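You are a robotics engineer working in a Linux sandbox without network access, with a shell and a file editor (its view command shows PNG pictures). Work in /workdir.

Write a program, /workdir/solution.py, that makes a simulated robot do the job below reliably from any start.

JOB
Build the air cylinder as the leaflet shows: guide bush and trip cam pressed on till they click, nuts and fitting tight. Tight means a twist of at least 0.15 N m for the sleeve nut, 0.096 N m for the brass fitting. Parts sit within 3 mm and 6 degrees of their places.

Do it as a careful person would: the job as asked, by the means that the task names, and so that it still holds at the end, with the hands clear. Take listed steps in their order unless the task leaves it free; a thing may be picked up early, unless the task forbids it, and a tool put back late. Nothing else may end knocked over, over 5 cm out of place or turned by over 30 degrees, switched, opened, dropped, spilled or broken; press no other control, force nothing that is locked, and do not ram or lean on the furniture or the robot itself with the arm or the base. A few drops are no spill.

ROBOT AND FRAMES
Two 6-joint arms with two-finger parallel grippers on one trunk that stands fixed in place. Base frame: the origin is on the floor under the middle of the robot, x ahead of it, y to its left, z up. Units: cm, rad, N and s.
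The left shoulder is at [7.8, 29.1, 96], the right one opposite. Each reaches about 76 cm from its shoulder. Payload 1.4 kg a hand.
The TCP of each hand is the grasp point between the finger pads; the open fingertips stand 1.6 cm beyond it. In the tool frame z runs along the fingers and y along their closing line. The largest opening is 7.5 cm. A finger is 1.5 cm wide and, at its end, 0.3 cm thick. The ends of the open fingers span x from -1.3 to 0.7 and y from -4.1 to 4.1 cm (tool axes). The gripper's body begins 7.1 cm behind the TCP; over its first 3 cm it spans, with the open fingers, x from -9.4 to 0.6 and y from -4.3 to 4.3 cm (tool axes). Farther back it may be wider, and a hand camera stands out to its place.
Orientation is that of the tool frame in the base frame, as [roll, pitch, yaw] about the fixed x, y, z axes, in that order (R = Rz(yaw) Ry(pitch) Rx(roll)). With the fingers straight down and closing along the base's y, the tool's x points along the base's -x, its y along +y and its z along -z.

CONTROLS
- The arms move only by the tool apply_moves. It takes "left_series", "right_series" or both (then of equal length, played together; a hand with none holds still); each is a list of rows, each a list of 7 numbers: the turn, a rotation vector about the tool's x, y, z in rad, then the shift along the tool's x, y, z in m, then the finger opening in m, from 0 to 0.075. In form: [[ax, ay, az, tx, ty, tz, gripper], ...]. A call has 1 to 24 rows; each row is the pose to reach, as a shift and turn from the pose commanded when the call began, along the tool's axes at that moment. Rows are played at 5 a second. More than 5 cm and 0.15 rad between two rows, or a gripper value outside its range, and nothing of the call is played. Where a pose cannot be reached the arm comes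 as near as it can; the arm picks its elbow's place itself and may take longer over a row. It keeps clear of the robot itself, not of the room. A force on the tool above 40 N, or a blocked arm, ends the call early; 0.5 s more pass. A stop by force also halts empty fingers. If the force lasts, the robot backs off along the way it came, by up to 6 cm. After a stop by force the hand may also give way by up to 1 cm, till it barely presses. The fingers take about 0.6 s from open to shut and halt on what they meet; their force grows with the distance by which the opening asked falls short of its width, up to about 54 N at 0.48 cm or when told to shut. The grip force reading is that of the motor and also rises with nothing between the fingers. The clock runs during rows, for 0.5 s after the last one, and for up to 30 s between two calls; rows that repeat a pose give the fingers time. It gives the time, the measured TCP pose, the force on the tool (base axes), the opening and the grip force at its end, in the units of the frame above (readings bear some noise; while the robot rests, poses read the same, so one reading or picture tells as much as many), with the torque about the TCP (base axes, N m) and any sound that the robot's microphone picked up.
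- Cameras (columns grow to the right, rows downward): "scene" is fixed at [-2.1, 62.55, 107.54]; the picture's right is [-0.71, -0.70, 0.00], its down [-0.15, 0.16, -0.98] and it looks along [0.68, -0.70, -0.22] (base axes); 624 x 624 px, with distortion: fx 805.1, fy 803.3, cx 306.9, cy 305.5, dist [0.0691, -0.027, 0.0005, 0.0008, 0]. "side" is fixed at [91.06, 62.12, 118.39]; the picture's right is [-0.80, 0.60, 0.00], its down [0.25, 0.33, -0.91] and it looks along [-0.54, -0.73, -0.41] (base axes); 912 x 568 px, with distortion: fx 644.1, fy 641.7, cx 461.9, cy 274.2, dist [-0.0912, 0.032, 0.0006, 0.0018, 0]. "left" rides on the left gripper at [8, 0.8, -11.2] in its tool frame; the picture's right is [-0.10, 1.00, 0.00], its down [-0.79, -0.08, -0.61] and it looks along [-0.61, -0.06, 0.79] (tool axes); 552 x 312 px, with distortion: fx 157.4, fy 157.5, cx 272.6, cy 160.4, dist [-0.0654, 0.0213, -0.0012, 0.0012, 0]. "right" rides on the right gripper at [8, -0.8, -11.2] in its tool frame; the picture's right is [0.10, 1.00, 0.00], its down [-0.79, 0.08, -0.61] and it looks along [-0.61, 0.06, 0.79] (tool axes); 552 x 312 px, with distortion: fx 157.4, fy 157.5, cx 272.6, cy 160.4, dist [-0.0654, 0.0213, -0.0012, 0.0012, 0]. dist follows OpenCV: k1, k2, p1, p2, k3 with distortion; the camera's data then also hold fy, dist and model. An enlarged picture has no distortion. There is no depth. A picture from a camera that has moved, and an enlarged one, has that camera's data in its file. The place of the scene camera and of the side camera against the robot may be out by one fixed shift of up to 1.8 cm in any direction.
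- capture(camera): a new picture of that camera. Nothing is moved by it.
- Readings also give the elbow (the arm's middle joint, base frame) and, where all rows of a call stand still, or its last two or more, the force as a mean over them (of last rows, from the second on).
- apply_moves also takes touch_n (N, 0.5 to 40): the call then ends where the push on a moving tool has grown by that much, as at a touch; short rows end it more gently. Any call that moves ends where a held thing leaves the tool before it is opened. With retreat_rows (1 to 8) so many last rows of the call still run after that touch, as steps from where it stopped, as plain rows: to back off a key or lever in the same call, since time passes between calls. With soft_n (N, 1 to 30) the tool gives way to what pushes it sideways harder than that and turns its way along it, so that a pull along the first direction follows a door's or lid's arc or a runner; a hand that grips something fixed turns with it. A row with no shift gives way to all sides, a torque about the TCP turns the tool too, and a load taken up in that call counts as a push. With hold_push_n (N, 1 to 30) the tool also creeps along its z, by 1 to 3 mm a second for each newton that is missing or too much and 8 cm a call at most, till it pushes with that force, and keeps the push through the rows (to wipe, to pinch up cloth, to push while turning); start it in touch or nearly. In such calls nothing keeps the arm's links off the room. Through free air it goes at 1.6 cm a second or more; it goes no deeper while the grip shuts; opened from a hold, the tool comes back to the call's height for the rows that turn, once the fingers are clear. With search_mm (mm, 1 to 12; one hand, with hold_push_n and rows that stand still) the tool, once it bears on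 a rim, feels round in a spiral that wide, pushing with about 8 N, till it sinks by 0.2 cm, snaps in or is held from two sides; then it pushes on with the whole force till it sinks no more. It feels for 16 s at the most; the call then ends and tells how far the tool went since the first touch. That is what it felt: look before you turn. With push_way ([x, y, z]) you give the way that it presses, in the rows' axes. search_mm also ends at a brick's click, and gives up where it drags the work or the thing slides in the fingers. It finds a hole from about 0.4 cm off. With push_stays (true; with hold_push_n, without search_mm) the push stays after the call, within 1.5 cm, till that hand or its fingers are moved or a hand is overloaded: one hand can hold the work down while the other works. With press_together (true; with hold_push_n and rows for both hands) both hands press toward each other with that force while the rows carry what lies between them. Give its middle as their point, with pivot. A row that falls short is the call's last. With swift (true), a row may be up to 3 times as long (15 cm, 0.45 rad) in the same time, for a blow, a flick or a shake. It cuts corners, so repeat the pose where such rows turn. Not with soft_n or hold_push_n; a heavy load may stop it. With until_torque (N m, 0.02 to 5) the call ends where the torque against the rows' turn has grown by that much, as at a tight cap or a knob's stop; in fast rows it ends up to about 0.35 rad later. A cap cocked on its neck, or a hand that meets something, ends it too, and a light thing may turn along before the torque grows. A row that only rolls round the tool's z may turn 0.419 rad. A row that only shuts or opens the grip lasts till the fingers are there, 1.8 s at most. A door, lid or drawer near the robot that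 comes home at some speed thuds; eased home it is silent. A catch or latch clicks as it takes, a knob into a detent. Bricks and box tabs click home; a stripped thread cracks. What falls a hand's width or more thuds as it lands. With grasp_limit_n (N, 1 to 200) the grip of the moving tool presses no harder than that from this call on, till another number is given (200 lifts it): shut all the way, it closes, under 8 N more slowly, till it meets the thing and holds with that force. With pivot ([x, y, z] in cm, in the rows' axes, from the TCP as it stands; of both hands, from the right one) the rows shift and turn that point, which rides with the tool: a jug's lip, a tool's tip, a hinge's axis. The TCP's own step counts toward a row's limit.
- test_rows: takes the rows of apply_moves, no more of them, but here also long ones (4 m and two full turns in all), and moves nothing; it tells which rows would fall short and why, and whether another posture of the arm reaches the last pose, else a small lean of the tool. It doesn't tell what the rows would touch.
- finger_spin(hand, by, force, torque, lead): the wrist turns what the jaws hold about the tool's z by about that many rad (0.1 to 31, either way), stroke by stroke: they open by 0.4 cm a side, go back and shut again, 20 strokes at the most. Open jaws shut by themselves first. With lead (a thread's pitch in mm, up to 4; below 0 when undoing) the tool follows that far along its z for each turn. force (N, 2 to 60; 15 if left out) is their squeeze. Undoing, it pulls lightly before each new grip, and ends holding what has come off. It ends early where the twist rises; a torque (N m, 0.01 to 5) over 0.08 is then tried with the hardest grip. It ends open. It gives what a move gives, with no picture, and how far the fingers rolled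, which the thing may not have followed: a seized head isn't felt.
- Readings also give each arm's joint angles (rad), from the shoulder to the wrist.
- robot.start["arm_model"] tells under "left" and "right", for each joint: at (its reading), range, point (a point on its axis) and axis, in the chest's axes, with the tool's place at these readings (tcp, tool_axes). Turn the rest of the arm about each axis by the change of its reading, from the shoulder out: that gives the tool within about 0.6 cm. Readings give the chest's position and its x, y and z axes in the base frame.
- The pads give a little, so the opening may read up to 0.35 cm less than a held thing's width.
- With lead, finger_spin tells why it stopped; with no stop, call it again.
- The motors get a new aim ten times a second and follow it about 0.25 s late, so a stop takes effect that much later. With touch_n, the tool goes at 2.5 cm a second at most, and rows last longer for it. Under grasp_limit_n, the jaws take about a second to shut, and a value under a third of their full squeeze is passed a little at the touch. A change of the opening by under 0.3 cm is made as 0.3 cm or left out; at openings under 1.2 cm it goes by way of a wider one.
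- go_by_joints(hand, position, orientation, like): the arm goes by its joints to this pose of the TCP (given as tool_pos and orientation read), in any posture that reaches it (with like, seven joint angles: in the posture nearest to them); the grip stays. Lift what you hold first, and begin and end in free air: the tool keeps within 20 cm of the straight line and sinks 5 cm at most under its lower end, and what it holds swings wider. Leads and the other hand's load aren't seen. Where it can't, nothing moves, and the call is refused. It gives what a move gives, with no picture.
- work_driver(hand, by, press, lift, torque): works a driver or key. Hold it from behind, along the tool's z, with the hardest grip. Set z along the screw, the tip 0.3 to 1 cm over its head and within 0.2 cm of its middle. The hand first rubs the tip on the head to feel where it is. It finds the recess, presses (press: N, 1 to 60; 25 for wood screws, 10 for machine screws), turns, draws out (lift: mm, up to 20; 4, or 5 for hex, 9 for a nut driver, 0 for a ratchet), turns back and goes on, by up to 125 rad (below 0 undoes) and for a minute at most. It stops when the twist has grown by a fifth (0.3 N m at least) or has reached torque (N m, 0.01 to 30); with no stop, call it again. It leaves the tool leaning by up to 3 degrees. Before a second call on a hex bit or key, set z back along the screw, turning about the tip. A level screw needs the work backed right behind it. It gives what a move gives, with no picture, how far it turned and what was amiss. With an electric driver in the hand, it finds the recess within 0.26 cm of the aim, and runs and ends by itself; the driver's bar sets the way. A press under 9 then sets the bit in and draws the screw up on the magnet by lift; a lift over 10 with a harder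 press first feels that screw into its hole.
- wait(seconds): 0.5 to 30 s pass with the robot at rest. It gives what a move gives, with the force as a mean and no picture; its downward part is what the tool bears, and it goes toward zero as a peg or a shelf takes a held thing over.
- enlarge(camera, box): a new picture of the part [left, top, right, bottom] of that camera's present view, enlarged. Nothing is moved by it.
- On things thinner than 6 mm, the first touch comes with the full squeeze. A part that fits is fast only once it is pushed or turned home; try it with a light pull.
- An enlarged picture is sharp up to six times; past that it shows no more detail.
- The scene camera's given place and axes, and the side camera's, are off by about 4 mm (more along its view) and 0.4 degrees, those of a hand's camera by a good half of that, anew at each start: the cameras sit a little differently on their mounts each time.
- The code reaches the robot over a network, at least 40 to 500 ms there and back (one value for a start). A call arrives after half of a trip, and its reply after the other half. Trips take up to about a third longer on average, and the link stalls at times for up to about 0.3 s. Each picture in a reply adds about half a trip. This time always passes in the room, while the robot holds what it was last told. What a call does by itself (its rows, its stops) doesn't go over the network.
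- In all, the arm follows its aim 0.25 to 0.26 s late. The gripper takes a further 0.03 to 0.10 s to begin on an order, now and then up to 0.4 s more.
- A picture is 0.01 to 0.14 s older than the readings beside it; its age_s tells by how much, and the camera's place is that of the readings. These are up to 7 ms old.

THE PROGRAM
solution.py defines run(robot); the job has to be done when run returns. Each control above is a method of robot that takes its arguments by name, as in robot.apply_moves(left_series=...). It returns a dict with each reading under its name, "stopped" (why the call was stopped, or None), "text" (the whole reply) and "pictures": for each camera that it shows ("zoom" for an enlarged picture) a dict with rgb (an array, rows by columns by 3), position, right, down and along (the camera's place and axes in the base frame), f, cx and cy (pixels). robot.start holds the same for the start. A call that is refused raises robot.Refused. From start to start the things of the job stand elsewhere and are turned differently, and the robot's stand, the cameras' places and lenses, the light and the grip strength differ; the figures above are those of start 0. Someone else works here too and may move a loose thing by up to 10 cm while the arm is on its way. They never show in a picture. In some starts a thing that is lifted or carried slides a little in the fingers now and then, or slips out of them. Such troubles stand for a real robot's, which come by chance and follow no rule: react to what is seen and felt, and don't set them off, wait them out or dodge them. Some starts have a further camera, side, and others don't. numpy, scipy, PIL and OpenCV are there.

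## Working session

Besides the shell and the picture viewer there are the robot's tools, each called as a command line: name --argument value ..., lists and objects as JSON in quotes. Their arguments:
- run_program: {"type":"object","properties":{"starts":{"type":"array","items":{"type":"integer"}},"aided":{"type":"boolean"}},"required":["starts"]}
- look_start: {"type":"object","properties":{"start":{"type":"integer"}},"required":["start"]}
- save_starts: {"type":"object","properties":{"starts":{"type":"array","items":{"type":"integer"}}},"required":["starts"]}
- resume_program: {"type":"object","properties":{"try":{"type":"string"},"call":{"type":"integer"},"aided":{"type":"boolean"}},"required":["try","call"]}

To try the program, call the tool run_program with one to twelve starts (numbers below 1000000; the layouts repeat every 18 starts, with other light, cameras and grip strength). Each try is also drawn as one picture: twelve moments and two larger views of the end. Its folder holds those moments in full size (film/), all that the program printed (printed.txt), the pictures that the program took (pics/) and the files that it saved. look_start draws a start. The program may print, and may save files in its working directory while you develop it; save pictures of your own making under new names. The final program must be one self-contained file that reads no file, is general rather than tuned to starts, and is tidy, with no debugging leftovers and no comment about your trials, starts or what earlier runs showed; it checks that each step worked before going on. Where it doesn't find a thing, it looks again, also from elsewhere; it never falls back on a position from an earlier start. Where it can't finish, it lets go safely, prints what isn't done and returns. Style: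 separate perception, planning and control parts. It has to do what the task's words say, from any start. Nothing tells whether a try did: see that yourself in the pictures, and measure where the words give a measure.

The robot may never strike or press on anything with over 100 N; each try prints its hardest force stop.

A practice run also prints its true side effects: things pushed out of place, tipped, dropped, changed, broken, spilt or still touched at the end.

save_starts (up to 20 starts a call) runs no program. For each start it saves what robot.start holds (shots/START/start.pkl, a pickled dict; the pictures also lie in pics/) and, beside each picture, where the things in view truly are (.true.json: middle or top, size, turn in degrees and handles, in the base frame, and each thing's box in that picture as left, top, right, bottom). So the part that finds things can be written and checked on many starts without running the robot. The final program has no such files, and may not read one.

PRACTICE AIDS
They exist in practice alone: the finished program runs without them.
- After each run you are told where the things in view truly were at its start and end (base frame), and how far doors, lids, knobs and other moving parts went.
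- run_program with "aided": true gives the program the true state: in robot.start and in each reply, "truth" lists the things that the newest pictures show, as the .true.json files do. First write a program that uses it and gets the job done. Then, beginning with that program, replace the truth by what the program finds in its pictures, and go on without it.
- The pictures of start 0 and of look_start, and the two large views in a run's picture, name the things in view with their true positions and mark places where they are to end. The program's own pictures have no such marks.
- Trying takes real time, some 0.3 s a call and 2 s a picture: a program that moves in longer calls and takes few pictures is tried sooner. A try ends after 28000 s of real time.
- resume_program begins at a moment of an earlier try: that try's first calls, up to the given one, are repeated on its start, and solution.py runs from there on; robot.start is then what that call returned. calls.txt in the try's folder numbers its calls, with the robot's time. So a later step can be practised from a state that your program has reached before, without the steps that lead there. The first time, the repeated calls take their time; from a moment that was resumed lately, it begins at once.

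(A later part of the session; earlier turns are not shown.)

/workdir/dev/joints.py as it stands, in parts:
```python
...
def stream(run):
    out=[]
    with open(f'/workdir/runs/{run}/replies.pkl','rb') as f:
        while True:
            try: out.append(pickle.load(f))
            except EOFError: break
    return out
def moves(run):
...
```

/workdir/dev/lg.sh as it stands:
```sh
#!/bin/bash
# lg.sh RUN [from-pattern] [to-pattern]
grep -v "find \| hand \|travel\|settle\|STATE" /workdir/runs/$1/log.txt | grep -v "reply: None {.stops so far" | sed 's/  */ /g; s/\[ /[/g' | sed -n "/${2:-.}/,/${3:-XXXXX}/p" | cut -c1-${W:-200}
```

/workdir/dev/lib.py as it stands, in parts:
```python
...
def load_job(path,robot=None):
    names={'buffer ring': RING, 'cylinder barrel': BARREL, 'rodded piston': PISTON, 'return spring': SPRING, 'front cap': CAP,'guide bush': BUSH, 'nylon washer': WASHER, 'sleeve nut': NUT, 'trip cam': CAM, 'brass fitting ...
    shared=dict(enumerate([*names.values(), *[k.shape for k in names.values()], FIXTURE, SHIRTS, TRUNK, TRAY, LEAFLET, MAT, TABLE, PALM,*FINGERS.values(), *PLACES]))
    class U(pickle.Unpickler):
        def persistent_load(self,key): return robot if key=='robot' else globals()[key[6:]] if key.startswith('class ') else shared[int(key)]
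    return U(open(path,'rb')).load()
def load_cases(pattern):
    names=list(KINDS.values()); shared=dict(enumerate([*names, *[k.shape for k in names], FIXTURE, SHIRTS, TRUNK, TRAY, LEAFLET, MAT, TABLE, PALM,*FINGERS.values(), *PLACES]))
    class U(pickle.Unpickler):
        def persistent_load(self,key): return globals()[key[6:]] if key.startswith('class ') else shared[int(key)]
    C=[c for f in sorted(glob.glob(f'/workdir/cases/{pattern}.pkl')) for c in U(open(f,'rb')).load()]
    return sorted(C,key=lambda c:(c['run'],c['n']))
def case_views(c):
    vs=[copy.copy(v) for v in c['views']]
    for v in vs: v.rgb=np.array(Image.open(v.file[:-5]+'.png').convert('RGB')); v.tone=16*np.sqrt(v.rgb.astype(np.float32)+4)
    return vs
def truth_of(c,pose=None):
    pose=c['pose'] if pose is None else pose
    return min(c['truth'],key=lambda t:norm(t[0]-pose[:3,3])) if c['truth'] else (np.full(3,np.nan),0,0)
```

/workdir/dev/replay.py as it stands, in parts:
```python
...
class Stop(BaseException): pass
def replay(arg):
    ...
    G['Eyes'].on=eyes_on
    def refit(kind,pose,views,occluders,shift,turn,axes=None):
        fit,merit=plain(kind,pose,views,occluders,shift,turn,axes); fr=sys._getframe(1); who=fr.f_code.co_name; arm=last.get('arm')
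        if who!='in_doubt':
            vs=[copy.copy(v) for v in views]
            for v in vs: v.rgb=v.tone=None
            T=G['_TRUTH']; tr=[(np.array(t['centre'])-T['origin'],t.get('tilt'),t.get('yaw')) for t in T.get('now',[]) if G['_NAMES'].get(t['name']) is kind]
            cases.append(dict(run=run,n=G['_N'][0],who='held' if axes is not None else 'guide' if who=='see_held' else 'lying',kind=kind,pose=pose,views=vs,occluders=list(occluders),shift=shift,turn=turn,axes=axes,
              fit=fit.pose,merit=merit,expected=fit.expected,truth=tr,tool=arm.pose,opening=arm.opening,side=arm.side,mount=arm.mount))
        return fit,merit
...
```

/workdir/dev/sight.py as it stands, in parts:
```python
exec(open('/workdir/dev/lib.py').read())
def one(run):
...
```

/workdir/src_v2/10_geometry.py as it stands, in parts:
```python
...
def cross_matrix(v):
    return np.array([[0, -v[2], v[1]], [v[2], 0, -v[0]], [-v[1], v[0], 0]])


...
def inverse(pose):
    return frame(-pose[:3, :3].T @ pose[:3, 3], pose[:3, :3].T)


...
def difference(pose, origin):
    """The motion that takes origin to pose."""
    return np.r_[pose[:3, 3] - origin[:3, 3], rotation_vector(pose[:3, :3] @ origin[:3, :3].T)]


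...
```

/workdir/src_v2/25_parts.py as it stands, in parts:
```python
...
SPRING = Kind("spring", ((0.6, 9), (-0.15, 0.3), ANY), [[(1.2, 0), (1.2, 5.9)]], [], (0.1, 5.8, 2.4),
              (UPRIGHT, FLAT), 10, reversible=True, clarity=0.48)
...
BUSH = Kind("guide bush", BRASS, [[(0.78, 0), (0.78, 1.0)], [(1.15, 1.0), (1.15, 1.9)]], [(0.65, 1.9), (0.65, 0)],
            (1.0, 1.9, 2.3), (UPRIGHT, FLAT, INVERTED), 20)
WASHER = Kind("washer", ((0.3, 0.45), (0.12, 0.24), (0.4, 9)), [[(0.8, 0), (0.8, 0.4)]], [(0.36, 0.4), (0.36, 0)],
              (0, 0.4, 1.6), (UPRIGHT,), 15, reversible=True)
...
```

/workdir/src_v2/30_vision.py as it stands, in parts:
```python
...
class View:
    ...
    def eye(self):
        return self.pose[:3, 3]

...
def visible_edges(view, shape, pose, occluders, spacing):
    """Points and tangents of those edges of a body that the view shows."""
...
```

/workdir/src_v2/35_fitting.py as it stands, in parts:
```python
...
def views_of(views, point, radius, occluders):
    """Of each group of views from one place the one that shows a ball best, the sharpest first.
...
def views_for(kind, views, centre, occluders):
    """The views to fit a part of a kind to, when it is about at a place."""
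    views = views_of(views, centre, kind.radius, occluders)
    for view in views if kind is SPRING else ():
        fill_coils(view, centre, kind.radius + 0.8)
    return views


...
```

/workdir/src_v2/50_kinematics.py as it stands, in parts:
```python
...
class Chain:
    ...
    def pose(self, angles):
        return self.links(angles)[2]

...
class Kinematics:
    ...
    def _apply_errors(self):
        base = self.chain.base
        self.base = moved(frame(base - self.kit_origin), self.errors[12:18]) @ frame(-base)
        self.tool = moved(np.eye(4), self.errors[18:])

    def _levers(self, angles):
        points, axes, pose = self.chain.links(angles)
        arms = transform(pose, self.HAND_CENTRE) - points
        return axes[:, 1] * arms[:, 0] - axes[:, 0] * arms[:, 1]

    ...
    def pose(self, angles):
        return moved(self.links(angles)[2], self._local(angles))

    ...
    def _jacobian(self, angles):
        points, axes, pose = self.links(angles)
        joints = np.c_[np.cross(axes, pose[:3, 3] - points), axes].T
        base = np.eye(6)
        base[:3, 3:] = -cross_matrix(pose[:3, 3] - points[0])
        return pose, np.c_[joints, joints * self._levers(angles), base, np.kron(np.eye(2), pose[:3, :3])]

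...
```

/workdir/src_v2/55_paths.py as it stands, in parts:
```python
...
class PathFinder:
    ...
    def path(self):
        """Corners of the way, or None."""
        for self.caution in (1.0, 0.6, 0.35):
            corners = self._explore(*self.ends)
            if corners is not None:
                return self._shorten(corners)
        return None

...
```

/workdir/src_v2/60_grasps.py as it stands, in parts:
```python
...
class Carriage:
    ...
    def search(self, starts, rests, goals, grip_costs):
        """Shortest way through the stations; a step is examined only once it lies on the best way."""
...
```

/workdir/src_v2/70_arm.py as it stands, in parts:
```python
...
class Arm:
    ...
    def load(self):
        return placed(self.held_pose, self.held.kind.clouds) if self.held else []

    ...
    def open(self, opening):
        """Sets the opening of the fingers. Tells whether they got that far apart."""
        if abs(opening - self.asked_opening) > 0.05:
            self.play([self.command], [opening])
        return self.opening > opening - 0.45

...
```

```bash
cd /workdir && export OMP_NUM_THREADS=1 OPENBLAS_NUM_THREADS=1; cat > /tmp/k2.py <<'E'
__name__='x'
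exec(open('/workdir/dev/joints.py').read())
for run in sys.argv[1:]:
    S=pickle.load(open(f'/workdir/cases/sight{run}.pk','rb')); job=load_job(glob.glob(f'/workdir/runs/{run}/state_1_*.pkl')[0])[0]; M=moves(run)
    for arm in job.rig.arms:
        s=[x for x in S if x['side']==arm.side and x['share']>0.5 and x['found']>150]
        if len(s)<20: continue
        k=copy.deepcopy(arm.kinematics); L=[]
        for x in s:
            tool=x['cam']@inverse(x['mount']); back=np.eye(6); back[:3,3:]=cross_matrix(x['cam'][:3,3]-tool[:3,3])
            b=np.zeros(6); path=np.vstack([m['C'] for m in M if m['side']==arm.side and x['n']-40<m['n']<x['n']])
            for d in np.diff(path,axis=0): b=np.clip(b+d/0.004,-1,1)
            lag=path[-1]-x['fresh']
            L.append((x['fresh'],tool,np.linalg.inv(back@x['cov']@back.T+k.SLACK),b,lag))
        for _ in range(3):
            information, pull = np.eye(24), -k.errors / np.maximum(k.SPREADS, 1e-9)
            for a,p,w,*_ in L:
                e,J=k._jacobian(a); J=J*k.SPREADS; information+=J.T@w@J; pull+=J.T@w@difference(p,e)
            k.errors=k.errors+k.SPREADS*np.linalg.solve(information,pull); k._apply_errors()
        def extra(name,feat,sp):
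            A=[];r=[];W=[]
            for l in L:
                e,J=k._jacobian(l[0]); A.append(np.c_[J*k.SPREADS,feat(l,J)*sp]); r.append(difference(l[1],e)); W.append(l[2])
            n=A[0].shape[1]; I=np.eye(n); p=np.r_[-k.errors/np.maximum(k.SPREADS,1e-9),np.zeros(n-24)]
            for a,rr,w in zip(A,r,W): I+=a.T@w@a; p+=a.T@w@rr
            x=np.linalg.solve(I,p); R=np.array([rr-a@x for a,rr in zip(A,r)]); print('  ',name,'rms',np.sqrt((R**2).mean(0)).round(4),(1e3*x[24:]*sp).round(1)[:12])
        print(run,arm.side,len(L))
        extra('none',lambda l,J:np.zeros((6,1)),1)
        extra('dir',lambda l,J:J[:,:6]*l[3],0.005)
        extra('scale',lambda l,J:J[:,:6]*(l[0]-[0,0.6,1.2,1,0,0]),0.02)
        extra('sign',lambda l,J:J[:,:6]*np.tanh(k._levers(l[0])/1.0),0.01)
        extra('ripple',lambda l,J:np.c_[J[:,:6]*np.sin(l[0]),J[:,:6]*np.cos(l[0])],0.02)
        extra('lag',lambda l,J:J[:,:6]*l[4],0.5)
E
python3 /tmp/k2.py 023_start2 023_start11 023_start12 023_start1
```

```text
023_start2 left 42
   none rms [0.096 0.076 0.081 0.001 0.002 0.002] [0.]
   dir rms [0.084 0.062 0.062 0.001 0.002 0.002] [-1.7 -0.  -1.5 -1.2 -0.5  0.1]
   scale rms [0.087 0.077 0.04  0.001 0.001 0.002] [ -2.9  -3.1 -14.1 -11.1  -7.3  -1.7]
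   sign rms [0.081 0.075 0.08  0.001 0.002 0.002] [ 0.  -0.6 -2.3  7.   4.3 -6.1]
   ripple rms [0.072 0.07  0.044 0.001 0.001 0.002] [ -6.1  -5.2 -28.7   7.  -11.5  -2.5   0.9   3.2   2.3  22.8 -12.2  -6.2]
   lag rms [0.096 0.073 0.07  0.001 0.001 0.002] [-187.7 -137.3  -94.2  -62.7   -7.9 -143.7]
023_start11 right 24
   none rms [0.044 0.084 0.033 0.001 0.001 0.003] [0.]
   dir rms [0.035 0.045 0.027 0.001 0.001 0.002] [-1.7 -0.3 -0.5 -0.1  0.  -0.2]
   scale rms [0.043 0.082 0.03  0.001 0.001 0.002] [  1.3  -2.5  -1.6   0.2 -10.7   0.7]
   sign rms [0.04  0.078 0.033 0.001 0.001 0.002] [ 0.   2.5 -0.8  0.9  8.  -0.3]
   ripple rms [0.042 0.074 0.03  0.001 0.001 0.002] [ -0.2   1.5  -2.4   1.  -11.3  -0.6  -2.1   4.4   0.3  -0.2  22.7   6. ]
   lag rms [0.044 0.081 0.03  0.001 0.001 0.002] [ 349.3 -126.4 -109.9  -14.4   77.3  175.5]
023_start12 left 30
   none rms [0.058 0.076 0.067 0.001 0.003 0.002] [0.]
   dir rms [0.055 0.071 0.056 0.001 0.003 0.002] [-1.1 -0.7 -0.9 -1.2 -1.1 -0.5]
   scale rms [0.056 0.075 0.057 0.001 0.003 0.002] [-2.6 -3.  -7.1 -5.8 -9.7 -2.1]
   sign rms [0.057 0.075 0.067 0.001 0.003 0.002] [ 0.   0.3 -1.6  2.4  5.4  4.7]
   ripple rms [0.053 0.07  0.056 0.001 0.003 0.002] [  7.6   7.8   1.2  -8.6 -10.8  -2.9 -25.9  14.9   8.5  -2.3   4.5   2.6]
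   lag rms [0.052 0.073 0.061 0.001 0.003 0.002] [-166.7  -94.2  -53.4  -31.8   22.3  -25.8]
023_start1 left 27
   none rms [0.074 0.059 0.054 0.002 0.002 0.003] [0.]
   dir rms [0.059 0.051 0.049 0.002 0.001 0.003] [-2.1  0.2 -0.6 -0.4 -1.   0.4]
   scale rms [0.069 0.059 0.057 0.001 0.001 0.003] [ -2.4   2.3   1.7   2.6 -10.6  -0.7]
   sign rms [0.071 0.061 0.052 0.002 0.001 0.003] [0.  1.8 0.3 1.9 4.8 8. ]
   ripple rms [0.064 0.058 0.049 0.001 0.002 0.003] [ -3.6   9.1  -8.6   9.5 -13.    0.1   1.2   6.3  -3.    6.3  -4.   -2.9]
   lag rms [0.073 0.058 0.05  0.002 0.002 0.003] [ 38.1  21.5 -67.8 -97.   24.  -81.1]
023_start1 right 63
   none rms [0.06  0.063 0.036 0.002 0.002 0.002] [0.]
   dir rms [0.046 0.046 0.035 0.001 0.002 0.002] [-1.9 -0.2 -0.1 -0.  -0.5 -0.5]
   scale rms [0.059 0.064 0.033 0.002 0.002 0.002] [ 0.3  0.8 -0.3  2.9 -3.5 -0.4]
   sign rms [0.058 0.062 0.034 0.001 0.002 0.002] [ 0.   0.4 -0.9  2.9  2.2  4.9]
   ripple rms [0.055 0.062 0.033 0.001 0.002 0.002] [ 9.7  6.3 -4.   5.9 -7.9 -0.1 13.9  9.3  0.3  2.9  1.9  1.4]
   lag rms [0.058 0.063 0.034 0.002 0.002 0.002] [ 77.5 -61.7 -81.5  -9.6 -78.  -72.4]
```

```bash
cd /workdir && export OMP_NUM_THREADS=1 OPENBLAS_NUM_THREADS=1; (timeout 1500 python3 dev/replay.py '023_start[47]:1,2,3,4,5,6,7,8,9,10,11,12,13,14,23,24' > /tmp/replay2.log 2>&1 &); grep -n "Eyes\|read_pose\|angles" dev/mock.py | head -30; for r in 0 7 13 4 1 11 12 2; do echo "== $r"; grep "SETBACK\|left the tool" runs/023_start$r/log.txt | cut -c1-150 | head -8; done; W=170 dev/lg.sh 023_start13 "STEP 4 " "STEP 5 "
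```

```text
77:            s.t+=0.2; before=s.at[h]; s.cmd[h]=p; q=s.chain[h].angles(p)
117:                mine=s.held[h] and s.held[h][0]; q=s.chain[h].angles(s.at[h])
132:Eyes.find_pose=find_pose
== 0
 898  458 #277 SETBACK the guide bush is not where it should be
1017  532 #331 SETBACK no way is found to bring the guide bush to its place
1148  615 #382 SETBACK no way is found to bring the guide bush to its place
1262  701 #433 SETBACK no way is found to bring the guide bush to its place
1381  794 #487 SETBACK no way is found to bring the guide bush to its place
1505  874 #536 SETBACK no way is found to bring the guide bush to its place
1619  962 #588 SETBACK no way is found to bring the guide bush to its place
1734 1054 #641 SETBACK no way is found to bring the guide bush to its place
== 7
 491  171 #121 SETBACK the barrel is not where it should be
 710  290 #221    reply: stopped in row 16 (left hand): the held thing left the tool; the commanded pose is now the measured one {'heard': 'thud'}
 719  292 #222 SETBACK the piston slipped out of the fingers
1360  649 #501 SETBACK the washer is not where it should be
== 13
1160  527 #343 SETBACK no way is found to bring the guide bush to its place
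1273  610 #395 SETBACK no way is found to bring the guide bush to its place
1393  694 #447 SETBACK no way is found to bring the guide bush to its place
1543  791 #497 SETBACK no way is found to bring the guide bush to its place
1650  880 #548 SETBACK no way is found to bring the guide bush to its place
1761  971 #598 SETBACK no way is found to bring the guide bush to its place
1874 1058 #648 SETBACK no way is found to bring the guide bush to its place
1988 1143 #698 SETBACK no way is found to bring the guide bush to its place
== 4
 328   95 #66 SETBACK the fingers met something on their way down
2050 1009 #656 SETBACK the fingers did not close on the sleeve nut
2072 1024 #668 SETBACK the sleeve nut is not where it should be
5099 2265 #1347 SETBACK the brass fitting does not get tight
== 1
2044  998 #567 SETBACK the fingers met something on their way down
== 11
 999  465 #341 SETBACK the washer is not where it should be
1099  519 #395 SETBACK no way is found to bring the washer to its place
1201  581 #446 SETBACK no way is found to bring the washer to its place
1295  643 #497 SETBACK no way is found to bring the washer to its place
1374  706 #549 SETBACK no way is found to bring the washer to its place
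1478  760 #598 SETBACK no way is found to bring the washer to its place
1587  824 #648 SETBACK no way is found to bring the washer to its place
1758  942 #731 SETBACK the washer is not where it should be
== 12
1401  679 #445 SETBACK the washer is not where it should be
1506  743 #499 SETBACK no way is found to bring the washer to its place
1602  806 #550 SETBACK no way is found to bring the washer to its place
1694  887 #605 SETBACK no way is found to bring the washer to its place
1787  949 #656 SETBACK no way is found to bring the washer to its place
1874 1020 #706 SETBACK no way is found to bring the washer to its place
1971 1081 #755 SETBACK no way is found to bring the washer to its place
2060 1146 #805 SETBACK no way is found to bring the washer to its place
== 2
 699  340 #228 SETBACK the spring cannot be made out in the fingers
1535  778 #512 SETBACK no way is found to bring the washer to its place
1743  918 #602 SETBACK no way is found to bring the washer to its place
1843  989 #653 SETBACK no way is found to bring the washer to its place
1961 1072 #705 SETBACK no way is found to bring the washer to its place
2174 1218 #791 SETBACK no way is found to bring the washer to its place
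2258 1287 #839 SETBACK no way is found to bring the washer to its place
2370 1366 #890 SETBACK no way is found to bring the washer to its place
 561 291 #193 STEP 4 put in a spring
 561 291 #193 misfit spring 12.50 
 565 291 #193 PLAN spring 2.9 [r t40 l40 r4 c0.1 at [7.6 -8.3 2.9]] [r t40 l40 r10 c2.9 at [0. 0. 10.8]]
 578 303 #199 lying spring merit 0.84 [0.08 0.136 -0.032 0.002 0.001 0. ] | at [7.66 -8.18 2.85] tilt 0.5 | true [7.6 -8.3 3. ] tilt 0
 588 313 #203 grip width 2.36 of 2.40 force 12.5
 602 318 #209 held spring merit 0.74 n 485 [-0.151 0. -0.101 -0.029 -0.02 0.023] | at [-0.05 -0.36 20.84] tilt 2.7 | true [-0.1 -0.4 20.9] tilt 3
 603 318 #209 guide piston merit 0.90 n 262 [-0.008 -0.051 -0.004 -0.002 0.002 0. ] | at [0.15 0.04 10.41] tilt 0.9 | true [0.1 0. 10.4] tilt 0
 661 330 #216 held spring merit 0.72 n 110 [-0.1 0.057 0.148 -0.042 -0.101 0.031] | at [0.12 0.17 10.92] tilt 6.9 | true [0. 0. 11.] tilt 4
 661 330 #216 insert 0 miss [0.121 0.557 0.188] stirred False caught True F [0.1, -0.8, 1.4]
 693 336 #222 lying spring merit 1.06 [0.155 -0.108 0.348 0.074 -0.062 -0. ] | at [0.15 -0.11 8.9 ] tilt 5.5 | true [0. -0.3 9.1] tilt 0
 693 336 #222 misfit spring 0.44 IN
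 693 336 #222 STEP 5 put in a front cap
```

```bash
cd /workdir && for r in 0 1 2 4 7 11 12 13; do dev/lg.sh 023_start$r "STEP 4 " "STEP 5 " | grep "lying spring\|insert\|PLAN" | tail -3 | cut -c1-175| sed "s/^/$r: /"; done; python3 - <<'E'
import cv2,numpy as np,re,subprocess
ims=[]
for r in (13,0,2,11,4,1):
    n=[int(re.search(r'#(\d+)',l).group(1)) for l in open(f'runs/023_start{r}/log.txt') if 'lying spring' in l][-1]
    i=cv2.imread(f'runs/023_start{r}/fits/{n:04d}.jpg'); ims.append(np.pad(i,((0,0),(0,780-min(780,i.shape[1])),(0,0)))[:,:780])
cv2.imwrite('/tmp/a.png',np.vstack([np.hstack(ims[i:i+2]) for i in range(0,6,2)]))
E
```

```text
0:  553 299 #186 lying spring merit 0.75 [-0.026 -0.093 -0.098 -0.059 0.029 -0. ] | at [9.65 1.7 2.88] tilt 3.4 | true [9.7 1.8 3. ] tilt 0
0:  586 330 #203 insert 0 miss [-0.127 0.131 0.153] stirred False caught True F [0.6, -0.2, 0.4]
0:  596 339 #209 lying spring merit 1.06 [0.128 -0.046 -0.089 0.2 -0.039 0.008] | at [0.13 -0.05 8.46] tilt 11.7 | true [0.1 -0.1 8.6] tilt 0
1:  549 261 #175 lying spring merit 0.71 [-0.002 -0.025 -0.08 0.003 0.007 -0. ] | at [12.28 7.28 2.88] tilt 0.1 | true [12.3 7.3 3. ] tilt 0
1:  589 290 #194 insert 0 miss [-0.023 -0.025 0.015] stirred False caught True F [0.2, -0.4, 1.2]
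1:  596 296 #200 lying spring merit 1.22 [0.044 0.115 -0.237 0.046 -0.023 0.002] | at [0.04 0.11 8.31] tilt 3.0 | true [0. 0. 8.6] tilt 0
2:  773 376 #253 lying spring merit 0.99 [0.009 -0.022 -0.009 -0. 0. -0. ] | at [-16.17 -22.34 2.93] tilt 6.5 | true [-16.2 -22.3 3. ] tilt 0
2:  815 402 #271 insert 0 miss [0.286 0.189 0.015] stirred False caught True F [0.5, -0.5, -0.8]
2:  825 409 #277 lying spring merit 0.94 [0.29 -0.065 0.3 -0.079 -0.084 0.003] | at [0.29 -0.07 8.85] tilt 6.6 | true [0.1 0.2 9.1] tilt 0
4:  807 355 #238 lying spring merit 0.93 [-0.019 0.018 0.133 0.01 -0.002 -0.001] | at [-17.73 3.13 3.06] tilt 179.9 | true [-17.7 3.1 3. ] tilt 0
4:  846 376 #254 insert 0 miss [0.011 0.024 0.028] stirred False caught True F [0.2, -0.6, 0.9]
4:  855 382 #260 lying spring merit 1.05 [-0.157 0.027 -0.189 0.01 -0.019 0. ] | at [-0.16 0.03 8.36] tilt 1.2 | true [-0.1 0.1 8.6] tilt 0
7:  953 418 #319 lying spring merit 0.86 [-0.019 0.024 -0.047 -0.002 0.004 -0. ] | at [5.07 18.91 2.86] tilt 0.3 | true [5.1 18.9 3. ] tilt 0
7:  988 439 #336 insert 0 miss [-0.074 -0.275 -0.187] stirred False caught True F [1.8, 0.9, -1.0]
7:  999 444 #342 lying spring merit 1.15 [0.058 -0.1 -0.211 -0.007 -0.047 -0.001] | at [0.06 -0.1 8.34] tilt 2.7 | true [0.1 0. 8.6] tilt 0
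11:  570 265 #192 lying spring merit 0.86 [0.005 0.042 0.022 -0.008 0.013 0. ] | at [-17.6 19.83 2.97] tilt 179.0 | true [-17.6 19.8 3. ] tilt 0
11:  600 286 #207 insert 0 miss [0.085 -0.015 0.188] stirred False caught True F [0.0, -0.7, 0.7]
11:  609 293 #213 lying spring merit 0.91 [0.032 -0.032 -0.175 0.017 0.006 0.001] | at [0.03 -0.03 8.37] tilt 1.0 | true [0. -0.1 8.6] tilt 0
12:  579 299 #204 lying spring merit 0.68 [0.011 -0.098 -0.091 -0.037 -0.017 -0. ] | at [-19.29 1.53 2.88] tilt 3.3 | true [-19.3 1.6 3. ] tilt 0
12:  621 326 #223 insert 0 miss [0.157 0.113 -0.043] stirred False caught True F [-1.7, -1.1, -0.5]
12:  634 333 #229 lying spring merit 0.60 [0.139 0.069 0.395 -0.001 0.025 -0. ] | at [0.14 0.07 8.94] tilt 1.5 | true [0.2 0.1 9.1] tilt 0
13:  578 303 #199 lying spring merit 0.84 [0.08 0.136 -0.032 0.002 0.001 0. ] | at [7.66 -8.18 2.85] tilt 0.5 | true [7.6 -8.3 3. ] tilt 0
13:  661 330 #216 insert 0 miss [0.121 0.557 0.188] stirred False caught True F [0.1, -0.8, 1.4]
13:  693 336 #222 lying spring merit 1.06 [0.155 -0.108 0.348 0.074 -0.062 -0. ] | at [0.15 -0.11 8.9 ] tilt 5.5 | true [0. -0.3 9.1] tilt 0
```

View /tmp/a.png

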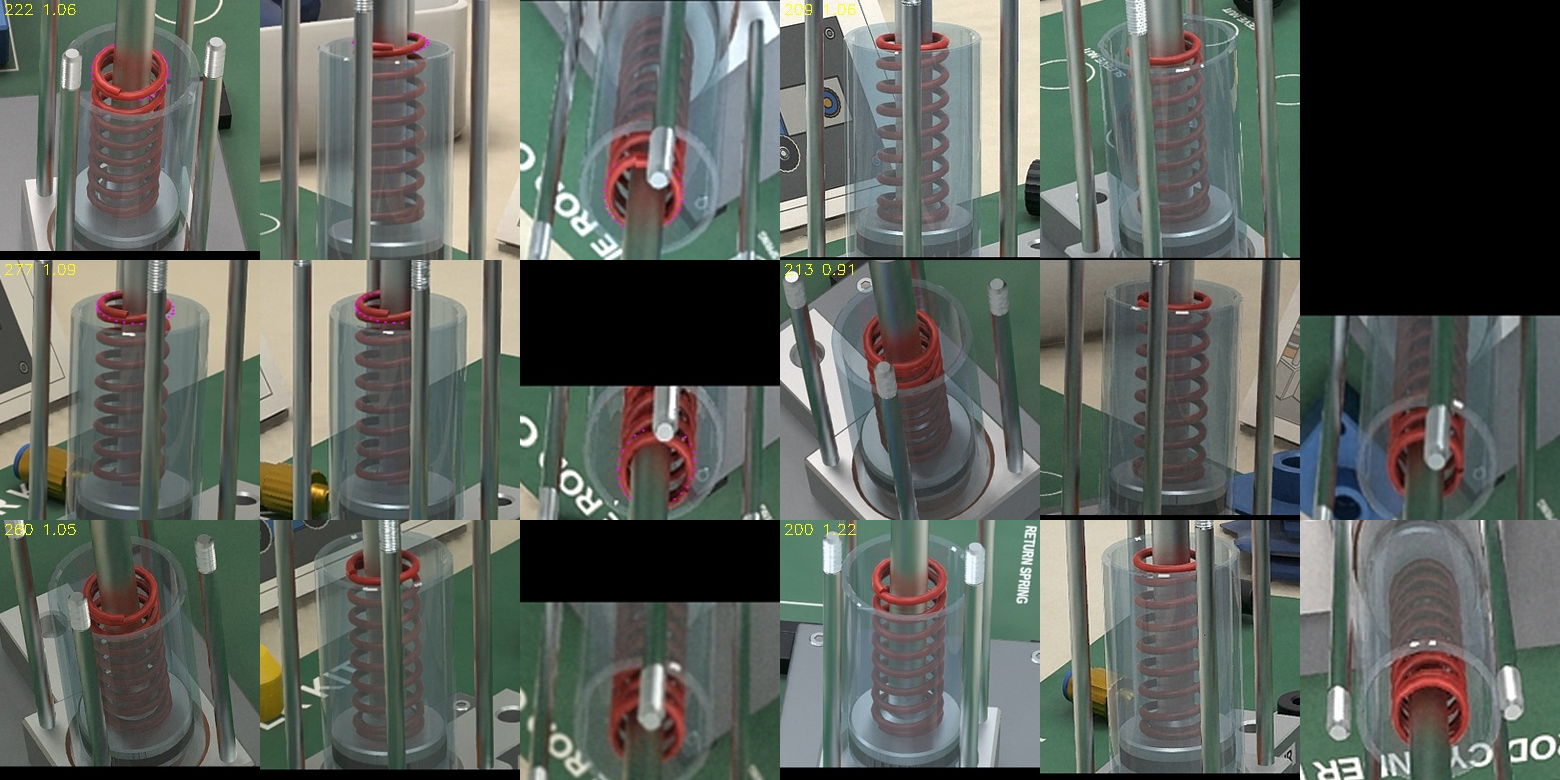

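```bash
cd /workdir && export OMP_NUM_THREADS=1 OPENBLAS_NUM_THREADS=1 && cat > /tmp/t4.py <<'E'
__name__='x'
exec(open('/workdir/dev/joints.py').read())
for run,a,b in (('023_start2',270,395),('023_start12',222,300),('023_start13',215,345)):
    S=stream(run); last=None; o=None; print(run)
    for n,control,args,reply,cmds in S:
        T=reply.get('truth')
        if not T: continue
        if o is None:
            w=[t['centre'] for t in T if 'washer' in t['name']]
            if len(w)==4: o=np.mean(w,0)+[12.5,0,-1.1]
            else: continue
        if a<=n<=b and control=='apply_moves':
            g=lambda name:next((((t['centre']-o).round(1)+0).tolist()+[t.get('tilt'),t.get('yaw')] for t in T if name in t['name']),None)
            side='left' if 'left_series' in args else 'right'; v=g('spring')
            if v!=last or 'touch_n' in args: print(n,'spring',v,'cap',g('front cap'),'rod',g('piston'),len(args[side+'_series']),[k for k in args if 'series' not in k],'F',reply[side+'_wrist_force'],reply['stopped'] and reply['stopped'][:30])
            last=v
    print([t for t in T if 'spring' in t['name']])
E
python3 /tmp/t4.py | cut -c1-200
```

```text
023_start2
272 spring [0.1, 0.2, 9.1, 0, 115.0] cap [-5.0, 15.0, 1.6, 0, -90.0] rod [0.0, -0.1, 10.4, 0, 122.0] 1 [] F [-1.6, -1.5, -0.6] None
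285 spring [0.1, 0.2, 9.1, 0, 115.0] cap [-5.0, 15.0, 1.6, 0, -90.0] rod [0.0, -0.1, 10.4, 0, 122.0] 6 ['touch_n'] F [-1.8, 0.5, 0.9] None
296 spring [0.1, 0.2, 9.0, 0, 115.0] cap [0.0, -0.1, 13.2, 1, -90.0] rod [0.0, -0.1, 10.4, 0, 122.0] 12 ['touch_n'] F [-1.4, 0.4, 3.0] None
297 spring [0.1, 0.2, 9.0, 1, 115.0] cap [0.1, -0.1, 13.2, 1, -90.0] rod [0.0, -0.1, 10.4, 0, 122.0] 18 [] F [0.1, -0.1, 2.9] None
298 spring [0.1, 0.2, 9.0, 1, 115.0] cap [0.1, -0.1, 13.2, 1, -90.0] rod [0.0, -0.1, 10.4, 0, 122.0] 1 ['touch_n'] F [-1.2, 0.5, 3.8] None
303 spring [0.1, 0.2, 9.1, 0, 115.0] cap [0.0, 0.0, 13.2, 0, -90.0] rod [0.0, -0.1, 10.4, 0, 122.0] 1 [] F [-2.1, 0.8, 0.3] None
315 spring [0.1, 0.2, 9.1, 0, 115.0] cap [0.0, 0.0, 13.2, 0, -90.0] rod [0.0, -0.1, 10.4, 0, 122.0] 16 ['touch_n'] F [-2.5, 1.2, -0.5] None
325 spring [0.1, 0.2, 9.0, 0, 115.0] cap [0.0, -0.1, 13.2, 0, -90.0] rod [0.0, -0.1, 10.4, 0, 122.0] 12 ['touch_n'] F [-1.7, 0.7, 1.6] None
327 spring [0.1, 0.2, 9.0, 0, 115.0] cap [0.0, -0.1, 13.2, 0, -90.0] rod [0.1, -0.1, 10.4, 0, 122.0] 1 ['touch_n'] F [-1.7, 0.2, 3.8] None
344 spring [0.1, 0.2, 9.0, 0, 115.0] cap [0.1, -0.1, 13.2, 0, -90.0] rod [0.1, -0.1, 10.4, 0, 122.0] 16 ['touch_n'] F [0.7, -1.2, 1.8] None
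346 spring [0.1, 0.2, 9.1, 0, 115.0] cap [0.0, -0.1, 13.2, 0, -90.0] rod [0.1, -0.1, 10.4, 0, 122.0] 1 ['grasp_limit_n'] F [0.2, 0.3, -1.0] None
355 spring [0.1, 0.2, 9.0, 1, 115.0] cap [0.1, 0.0, 13.2, 1, -90.0] rod [0.1, -0.1, 10.4, 0, 122.0] 12 ['touch_n'] F [-2.3, -0.1, 2.0] None
356 spring [0.2, 0.2, 9.0, 1, 115.0] cap [0.1, 0.0, 13.2, 1, -90.0] rod [0.1, -0.1, 10.4, 0, 123.0] 18 [] F [-0.4, 1.0, 3.9] None
357 spring [0.2, 0.2, 9.0, 1, 115.0] cap [0.1, 0.0, 13.2, 1, -90.0] rod [0.1, -0.1, 10.4, 0, 123.0] 1 ['touch_n'] F [0.0, 0.2, 2.9] None
374 spring [0.2, 0.2, 9.0, 1, 115.0] cap [0.1, 0.0, 13.2, 1, -90.0] rod [0.1, -0.1, 10.4, 0, 123.0] 16 ['touch_n'] F [0.0, -0.7, 1.3] None
383 spring [0.0, -0.1, 8.6, 0, 114.0] cap [0.0, 0.0, 13.0, 0, -90.0] rod [0.1, -0.1, 10.4, 0, 123.0] 12 ['touch_n'] F [-1.2, 0.3, -0.8] None
[{'name': 'return spring', 'centre': [54.1, 5.9, 83.4], 'size': [2.4, 2.4, 5.9], 'yaw': 114.0, 'tilt': 0, 'foot_top_z': [80.4, 86.3]}]
023_start12
224 spring [0.2, 0.1, 9.1, 0, -19.0] cap [4.0, 14.4, 1.6, 0, 103.0] rod [0.0, -0.1, 10.4, 0, 77.0] 1 [] F [-2.6, -1.6, -0.2] None
238 spring [0.2, 0.1, 9.1, 0, -19.0] cap [4.0, 14.4, 1.6, 0, 103.0] rod [0.0, -0.1, 10.4, 0, 77.0] 12 ['touch_n'] F [-2.1, -0.6, 0.4] None
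248 spring [0.3, 0.1, 9.0, 1, -19.0] cap [0.1, 0.0, 13.2, 1, -180.0] rod [0.0, -0.1, 10.4, 0, 77.0] 12 ['touch_n'] F [-1.5, -0.4, 3.6] None
249 spring [0.3, 0.1, 9.0, 0, -19.0] cap [0.1, 0.0, 13.2, 1, -180.0] rod [0.0, -0.1, 10.4, 0, 77.0] 18 [] F [-3.1, -0.9, 5.0] None
250 spring [0.3, 0.1, 9.0, 0, -19.0] cap [0.1, 0.0, 13.2, 1, -180.0] rod [0.0, -0.1, 10.4, 0, 77.0] 1 ['touch_n'] F [-2.3, 1.0, 4.1] None
267 spring [0.3, 0.1, 9.0, 0, -19.0] cap [0.1, 0.0, 13.2, 0, -180.0] rod [0.0, -0.1, 10.4, 0, 77.0] 16 ['touch_n'] F [0.5, -0.2, 1.0] None
268 spring [0.3, 0.1, 9.1, 0, -19.0] cap [0.1, 0.0, 13.2, 0, -180.0] rod [0.0, -0.1, 10.4, 0, 77.0] 1 ['grasp_limit_n'] F [-1.7, 0.5, 0.0] None
279 spring [0.3, 0.1, 9.0, 0, -19.0] cap [0.1, 0.0, 13.2, 0, 180.0] rod [0.0, -0.1, 10.4, 0, 77.0] 12 ['touch_n'] F [-1.2, -0.6, 3.8] None
281 spring [0.3, 0.1, 9.0, 0, -19.0] cap [0.1, 0.0, 13.2, 1, 180.0] rod [0.0, -0.1, 10.4, 0, 77.0] 1 ['touch_n'] F [0.0, -1.2, 1.8] None
298 spring [0.3, 0.1, 9.0, 0, -19.0] cap [0.1, 0.0, 13.2, 0, -180.0] rod [0.0, -0.1, 10.4, 0, 77.0] 16 ['touch_n'] F [0.3, -0.4, 0.3] None
300 spring [0.3, 0.1, 9.1, 0, -19.0] cap [0.0, 0.0, 20.5, 1, -180.0] rod [0.0, -0.1, 10.4, 0, 77.0] 9 [] F [-2.7, 2.1, -1.6] None
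[{'name': 'return spring', 'centre': [54.1, 0.9, 83.4], 'size': [2.4, 2.4, 5.9], 'yaw': -20.0, 'tilt': 0, 'foot_top_z': [80.4, 86.3]}]
023_start13
217 spring [0.0, -0.3, 9.1, 0, -116.0] cap [-5.0, 15.0, 1.6, 0, -90.0] rod [0.1, 0.0, 10.4, 0, -58.0] 1 [] F [0.7, -0.3, 1.2] None
229 spring [0.0, -0.3, 9.1, 0, -116.0] cap [-5.0, 15.0, 1.6, 0, -90.0] rod [0.1, 0.0, 10.4, 0, -58.0] 5 ['touch_n'] F [-2.8, -2.5, 0.7] None
241 spring [0.0, -0.3, 9.0, 0, -116.0] cap [0.1, 0.0, 13.2, 1, -90.0] rod [0.1, 0.0, 10.4, 0, -58.0] 12 ['touch_n'] F [-0.2, 1.0, 5.7] None
242 spring [0.0, -0.3, 9.1, 0, -116.0] cap [0.1, 0.0, 13.2, 1, -90.0] rod [0.1, 0.0, 10.4, 0, -58.0] 18 [] F [-0.9, -0.7, 3.8] None
243 spring [0.0, -0.3, 9.1, 0, -116.0] cap [0.1, 0.0, 13.2, 1, -90.0] rod [0.1, 0.0, 10.4, 0, -58.0] 1 ['touch_n'] F [-0.9, 1.0, 4.3] None
260 spring [0.0, -0.3, 9.1, 0, -116.0] cap [0.0, 0.0, 13.2, 0, -90.0] rod [0.1, 0.0, 10.4, 0, -58.0] 16 ['touch_n'] F [-0.1, 0.2, -0.4] None
271 spring [0.0, -0.3, 9.0, 0, -116.0] cap [0.1, 0.0, 13.2, 0, -90.0] rod [0.1, 0.0, 10.4, 0, -58.0] 12 ['touch_n'] F [-0.2, 0.9, 5.4] None
272 spring [0.0, -0.3, 9.1, 0, -116.0] cap [0.1, 0.0, 13.2, 0, -90.0] rod [0.1, 0.0, 10.4, 0, -58.0] 18 [] F [1.8, 1.1, 4.4] None
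273 spring [0.0, -0.3, 9.1, 0, -116.0] cap [0.1, 0.0, 13.2, 0, -90.0] rod [0.1, 0.0, 10.4, 0, -58.0] 1 ['touch_n'] F [0.5, 0.4, 4.3] None
278 spring [0.0, -0.3, 9.0, 0, -116.0] cap [0.0, 0.0, 13.2, 0, -90.0] rod [0.1, 0.0, 10.4, 0, -58.0] 1 [] F [-2.2, -0.5, 0.0] None
290 spring [0.0, -0.3, 9.0, 0, -116.0] cap [0.0, 0.0, 13.2, 0, -90.0] rod [0.1, 0.0, 10.4, 0, -58.0] 16 ['touch_n'] F [-0.4, 0.4, 0.4] None
293 spring [0.0, -0.3, 9.1, 0, -116.0] cap [-0.1, -0.1, 20.4, 0, -90.0] rod [0.1, 0.0, 10.4, 0, -58.0] 9 [] F [2.7, 0.9, -1.3] None
301 spring [0.0, -0.3, 9.0, 1, -116.0] cap [0.1, 0.0, 13.2, 1, -90.0] rod [0.1, 0.0, 10.4, 0, -58.0] 12 ['touch_n'] F [0.1, 0.8, 5.1] None
303 spring [0.0, -0.3, 9.1, 1, -116.0] cap [0.1, 0.0, 13.2, 1, -90.0] rod [0.1, 0.0, 10.4, 0, -58.0] 1 ['touch_n'] F [-0.8, -0.1, 2.7] None
308 spring [0.0, -0.3, 9.0, 1, -116.0] cap [0.0, 0.0, 13.2, 1, -90.0] rod [0.1, 0.0, 10.4, 0, -58.0] 1 [] F [-0.2, 0.7, 0.3] None
320 spring [0.0, -0.3, 9.0, 1, -116.0] cap [0.0, 0.0, 13.2, 1, -90.0] rod [0.1, 0.0, 10.4, 0, -58.0] 16 ['touch_n'] F [-0.1, -0.2, 0.7] None
331 spring [0.1, -0.3, 9.0, 1, -116.0] cap [0.0, 0.1, 13.2, 0, -90.0] rod [0.1, 0.0, 10.4, 0, -58.0] 12 ['touch_n'] F [-3.5, -1.5, 3.5] None
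333 spring [0.1, -0.3, 9.0, 1, -116.0] cap [0.1, 0.0, 13.2, 0, -90.0] rod [0.1, 0.0, 10.4, 0, -58.0] 1 ['touch_n'] F [-1.9, -0.2, 3.4] None
[{'name': 'return spring', 'centre': [59.2, -14.3, 83.8], 'size': [2.4, 2.4, 5.9], 'yaw': -116.0, 'tilt': 1, 'foot_top_z': [80.9, 86.8]}]
```

```bash
cd /workdir && export OMP_NUM_THREADS=1 OPENBLAS_NUM_THREADS=1; pgrep -f replay.py | wc -l; cat > /tmp/f1.py <<'E'
exec(open('/workdir/dev/lib.py').read())
def exposure(kind,pose,views):
    out=[]
    for v in views_of(views,pose[:3,3],kind.radius,[]):
        pass
    return out
C=[c for c in load_cases('fresh_*') if c['who']=='held' and np.max(c['shift'])<0.5]
def one(c):
    vs=case_views(c); kind=c['kind']; t=truth_of(c); A=c['axes']
    f,m=refit(kind,c['pose'],vs,c['occluders'],c['shift'],c['turn'],A)
    g,mg=refit(kind,c['pose'],vs,c['occluders'],(0.1,0.03,0.1),(0.01,0.03,0.01),A)
    V=views_for(kind,vs,c['pose'][:3,3],c['occluders']); ex=[]
    for v in V:
        a=len(visible_edges(v,kind.shape,f.pose,[],0.1)[0]); w=copy.copy(v); w.blockers=[]; w.size=np.array([9000,9000]); ex.append(a/max(1,len(visible_edges(w,kind.shape,f.pose,[],0.1)[0])))
    tl=lambda p:np.degrees(np.arccos(min(1,abs(p[2,2]))))
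    return '%s %4d %-8s s%.2f prior %s | m %.2f err %s t%2.0f | tight m %.2f err %s t%2.0f | true t%s ex %s'%(c['run'][9:],c['n'],kind.name[-8:],np.max(c['shift']),(c['pose'][:3,3]-t[0]).round(2),m,(f.pose[:3,3]-t[0]).round(2),tl(f.pose),mg,(g.pose[:3,3]-t[0]).round(2),tl(g.pose),min(t[1],180-t[1]),np.round(ex,1))
import multiprocessing as mp
with mp.Pool(2) as p: print('\n'.join(x.replace('  ',' ').replace('[ ','[') for x in p.map(one,[c for c in C if c['kind'] in(WASHER,BUSH,SPRING)])))
E
python3 /tmp/f1.py
```

```text
0
0 196 spring  s0.30 prior [0.09 -0.25 -0.11] | m 0.50 err [0.22 -0.22 -0.03] t 4 | tight m 0.53 err [0.17 -0.2 -0.04] t 5 | true t4 ex [0.5 0.7 0.9]
0 203 spring  s0.15 prior [-0.09 0.13 0.1 ] | m 1.04 err [0.01 -0.01 -0.01] t 1 | tight m 1.09 err [0.01 0.02 0.01] t 0 | true t1 ex [0.1 0.1 0.2]
0 254 ide bush s0.30 prior [0.  0.01 0.03] | m 0.61 err [0.1 0.24 0.11] t 1 | tight m 0.77 err [0.05 0.06 0.16] t 0 | true t1 ex [0.9 0.6 0.9]
0 267 ide bush s0.15 prior [0.02 0.69 -0.44] | m 0.36 err [0.29 0.78 -0.28] t15 | tight m 0.30 err [0.3  0.85 -0.39] t 4 | true t21 ex [0.7 0.6 0.9]
11 200 spring  s0.30 prior [-0.01 0.07 -0.09] | m 0.67 err [0.18 0.26 -0.03] t 9 | tight m 0.63 err [0.14 0.21 -0.05] t 1 | true t1 ex [0.8 0.9 0.9]
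11 207 spring  s0.15 prior [0.03 0.02 0.04] | m 1.23 err [-0.04 -0.04 0.02] t 1 | tight m 1.23 err [-0.03 -0.04 0.02] t 1 | true t2 ex [0.1 0.2 0.2]
11 268 ide bush s0.30 prior [0.03 -0.02 0.06] | m 1.01 err [0.  0.01 -0.03] t 0 | tight m 1.01 err [0.  0.01 -0.03] t 0 | true t1 ex [0.9 0.6 0.1]
11 279 ide bush s0.15 prior [-0.05 0.03 -0.02] | m 0.91 err [-0.06 0.03 -0.01] t 1 | tight m 0.90 err [-0.06 0.03 -0.01] t 1 | true t1 ex [0.5 0.4 0. ]
11 322 washer  s0.30 prior [-0.08 -0.03 -0.13] | m 0.75 err [-0.24 -0.22 0.12] t 1 | tight m 0.74 err [0.11 0.19 -0.04] t 1 | true t2 ex [0.7 0.6 0.6]
11 331 washer  s0.15 prior [-0.3 -0.27 0.07] | m 0.72 err [-0.05 0.02 -0.02] t 1 | tight m 0.68 err [-0.09 -0.04 -0.13] t 0 | true t28 ex [0. 0. 0.6]
12 212 spring  s0.30 prior [0.01 0.04 -0.21] | m 0.53 err [0.06 -0.02 0.02] t 3 | tight m 0.52 err [-0.02 -0.01 0.07] t 4 | true t3 ex [0.7 0.8 0.8]
12 223 spring  s0.15 prior [0.01 -0.12 0.11] | m 0.97 err [0.11 -0.  -0.08] t 3 | tight m 0.90 err [-0.09 -0.23 0. ] t 3 | true t1 ex [0.1 0.1 0.2]
12 373 ide bush s0.30 prior [-0.  0.08 0. ] | m 0.82 err [0.04 0.06 0.04] t 1 | tight m 0.82 err [0.04 0.06 0.04] t 1 | true t1 ex [0.8 0.5 0.6]
12 380 ide bush s0.15 prior [-0.03 -0.01 -0.13] | m 0.88 err [0.03 -0.06 0.01] t 0 | tight m 0.87 err [0.03 -0.05 0.01] t 0 | true t1 ex [0.5 0.3 0.3]
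12 422 washer  s0.30 prior [0.08 0.08 -0.06] | m 0.93 err [-0.04 -0.01 0.02] t 0 | tight m 0.92 err [-0.02 0.  0.02] t 0 | true t2 ex [0.7 0. 0.6]
12 435 washer  s0.15 prior [-0.11 -0.04 -0.06] | m 0.54 err [0.08 -0.09 0.03] t 4 | tight m 0.43 err [-0.09 -0.02 0.06] t 1 | true t41 ex [0. 0.1 0.3]
2 223 spring  s0.30 prior [-0.21 0.05 0.1 ] | m 0.75 err [0.31 -0.37 -0.08] t 3 | tight m 0.68 err [0.19 -0.2 -0.03] t 4 | true t3 ex [0.7 0.8 0.8]
2 227 spring  s0.30 prior [-0.21 0.05 0.1 ] | m 0.72 err [0.29 -0.35 -0.07] t 3 | tight m 0.66 err [0.18 -0.21 -0.03] t 3 | true t3 ex [0.7 0.8 0.8]
2 233 spring  s0.30 prior [-0.13 0.14 0.08] | m 0.70 err [-0.02 -0.07 0.09] t 3 | tight m 0.69 err [-0.03 -0.04 0.11] t 3 | true t3 ex [0.8 0.7 0.7]
2 262 spring  s0.30 prior [-0.04 0.01 -0.22] | m 0.49 err [0.04 -0.04 0.03] t 6 | tight m 0.52 err [0.01 0.01 -0. ] t 6 | true t6 ex [0.7 0.9 0.7]
2 271 spring  s0.15 prior [-0.06 -0.06 0.16] | m 0.91 err [-0.1 -0.05 0.01] t 2 | tight m 0.90 err [-0.1 -0.05 0.01] t 2 | true t1 ex [0.2 0.3 0.2]
2 410 ide bush s0.30 prior [-0.04 0.06 -0.14] | m 1.03 err [-0.06 0.07 0.08] t 1 | tight m 1.04 err [-0.06 0.07 0.08] t 0 | true t1 ex [0.6 0.8 0.6]
2 417 ide bush s0.15 prior [-0.03 0.04 -0.02] | m 1.02 err [0.01 -0.03 -0.01] t 1 | tight m 0.99 err [-0.01 -0.01 -0. ] t 1 | true t1 ex [0.4 0.3 0.4]
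2 459 washer  s0.30 prior [0.16 0.23 -0.07] | m 0.82 err [0.12 -0.09 -0.1 ] t 5 | tight m 0.75 err [0.16 0.35 0.02] t 2 | true t1 ex [0.8 0.5 0.6]
2 466 washer  s0.15 prior [-0.48 0.91 -0.12] | m 0.67 err [-0.6  0.8 -0.09] t 5 | tight m 0.60 err [-0.53 1.1 -0.07] t 6 | true t6 ex [0.8 0.7 0.7]
2 492 washer  s0.30 prior [-0.02 -0.06 -0.17] | m 0.93 err [-0.07 0.05 0.01] t 2 | tight m 0.90 err [-0.05 0.  -0.01] t 1 | true t2 ex [0.7 0.3 0.6]
2 502 washer  s0.15 prior [0.65 -0.63 -0.34] | m 0.31 err [0.75 -0.52 -0.49] t 3 | tight m 0.10 err [0.64 -0.63 -0.29] t 5 | true t23 ex [0. 0. 0.]
```

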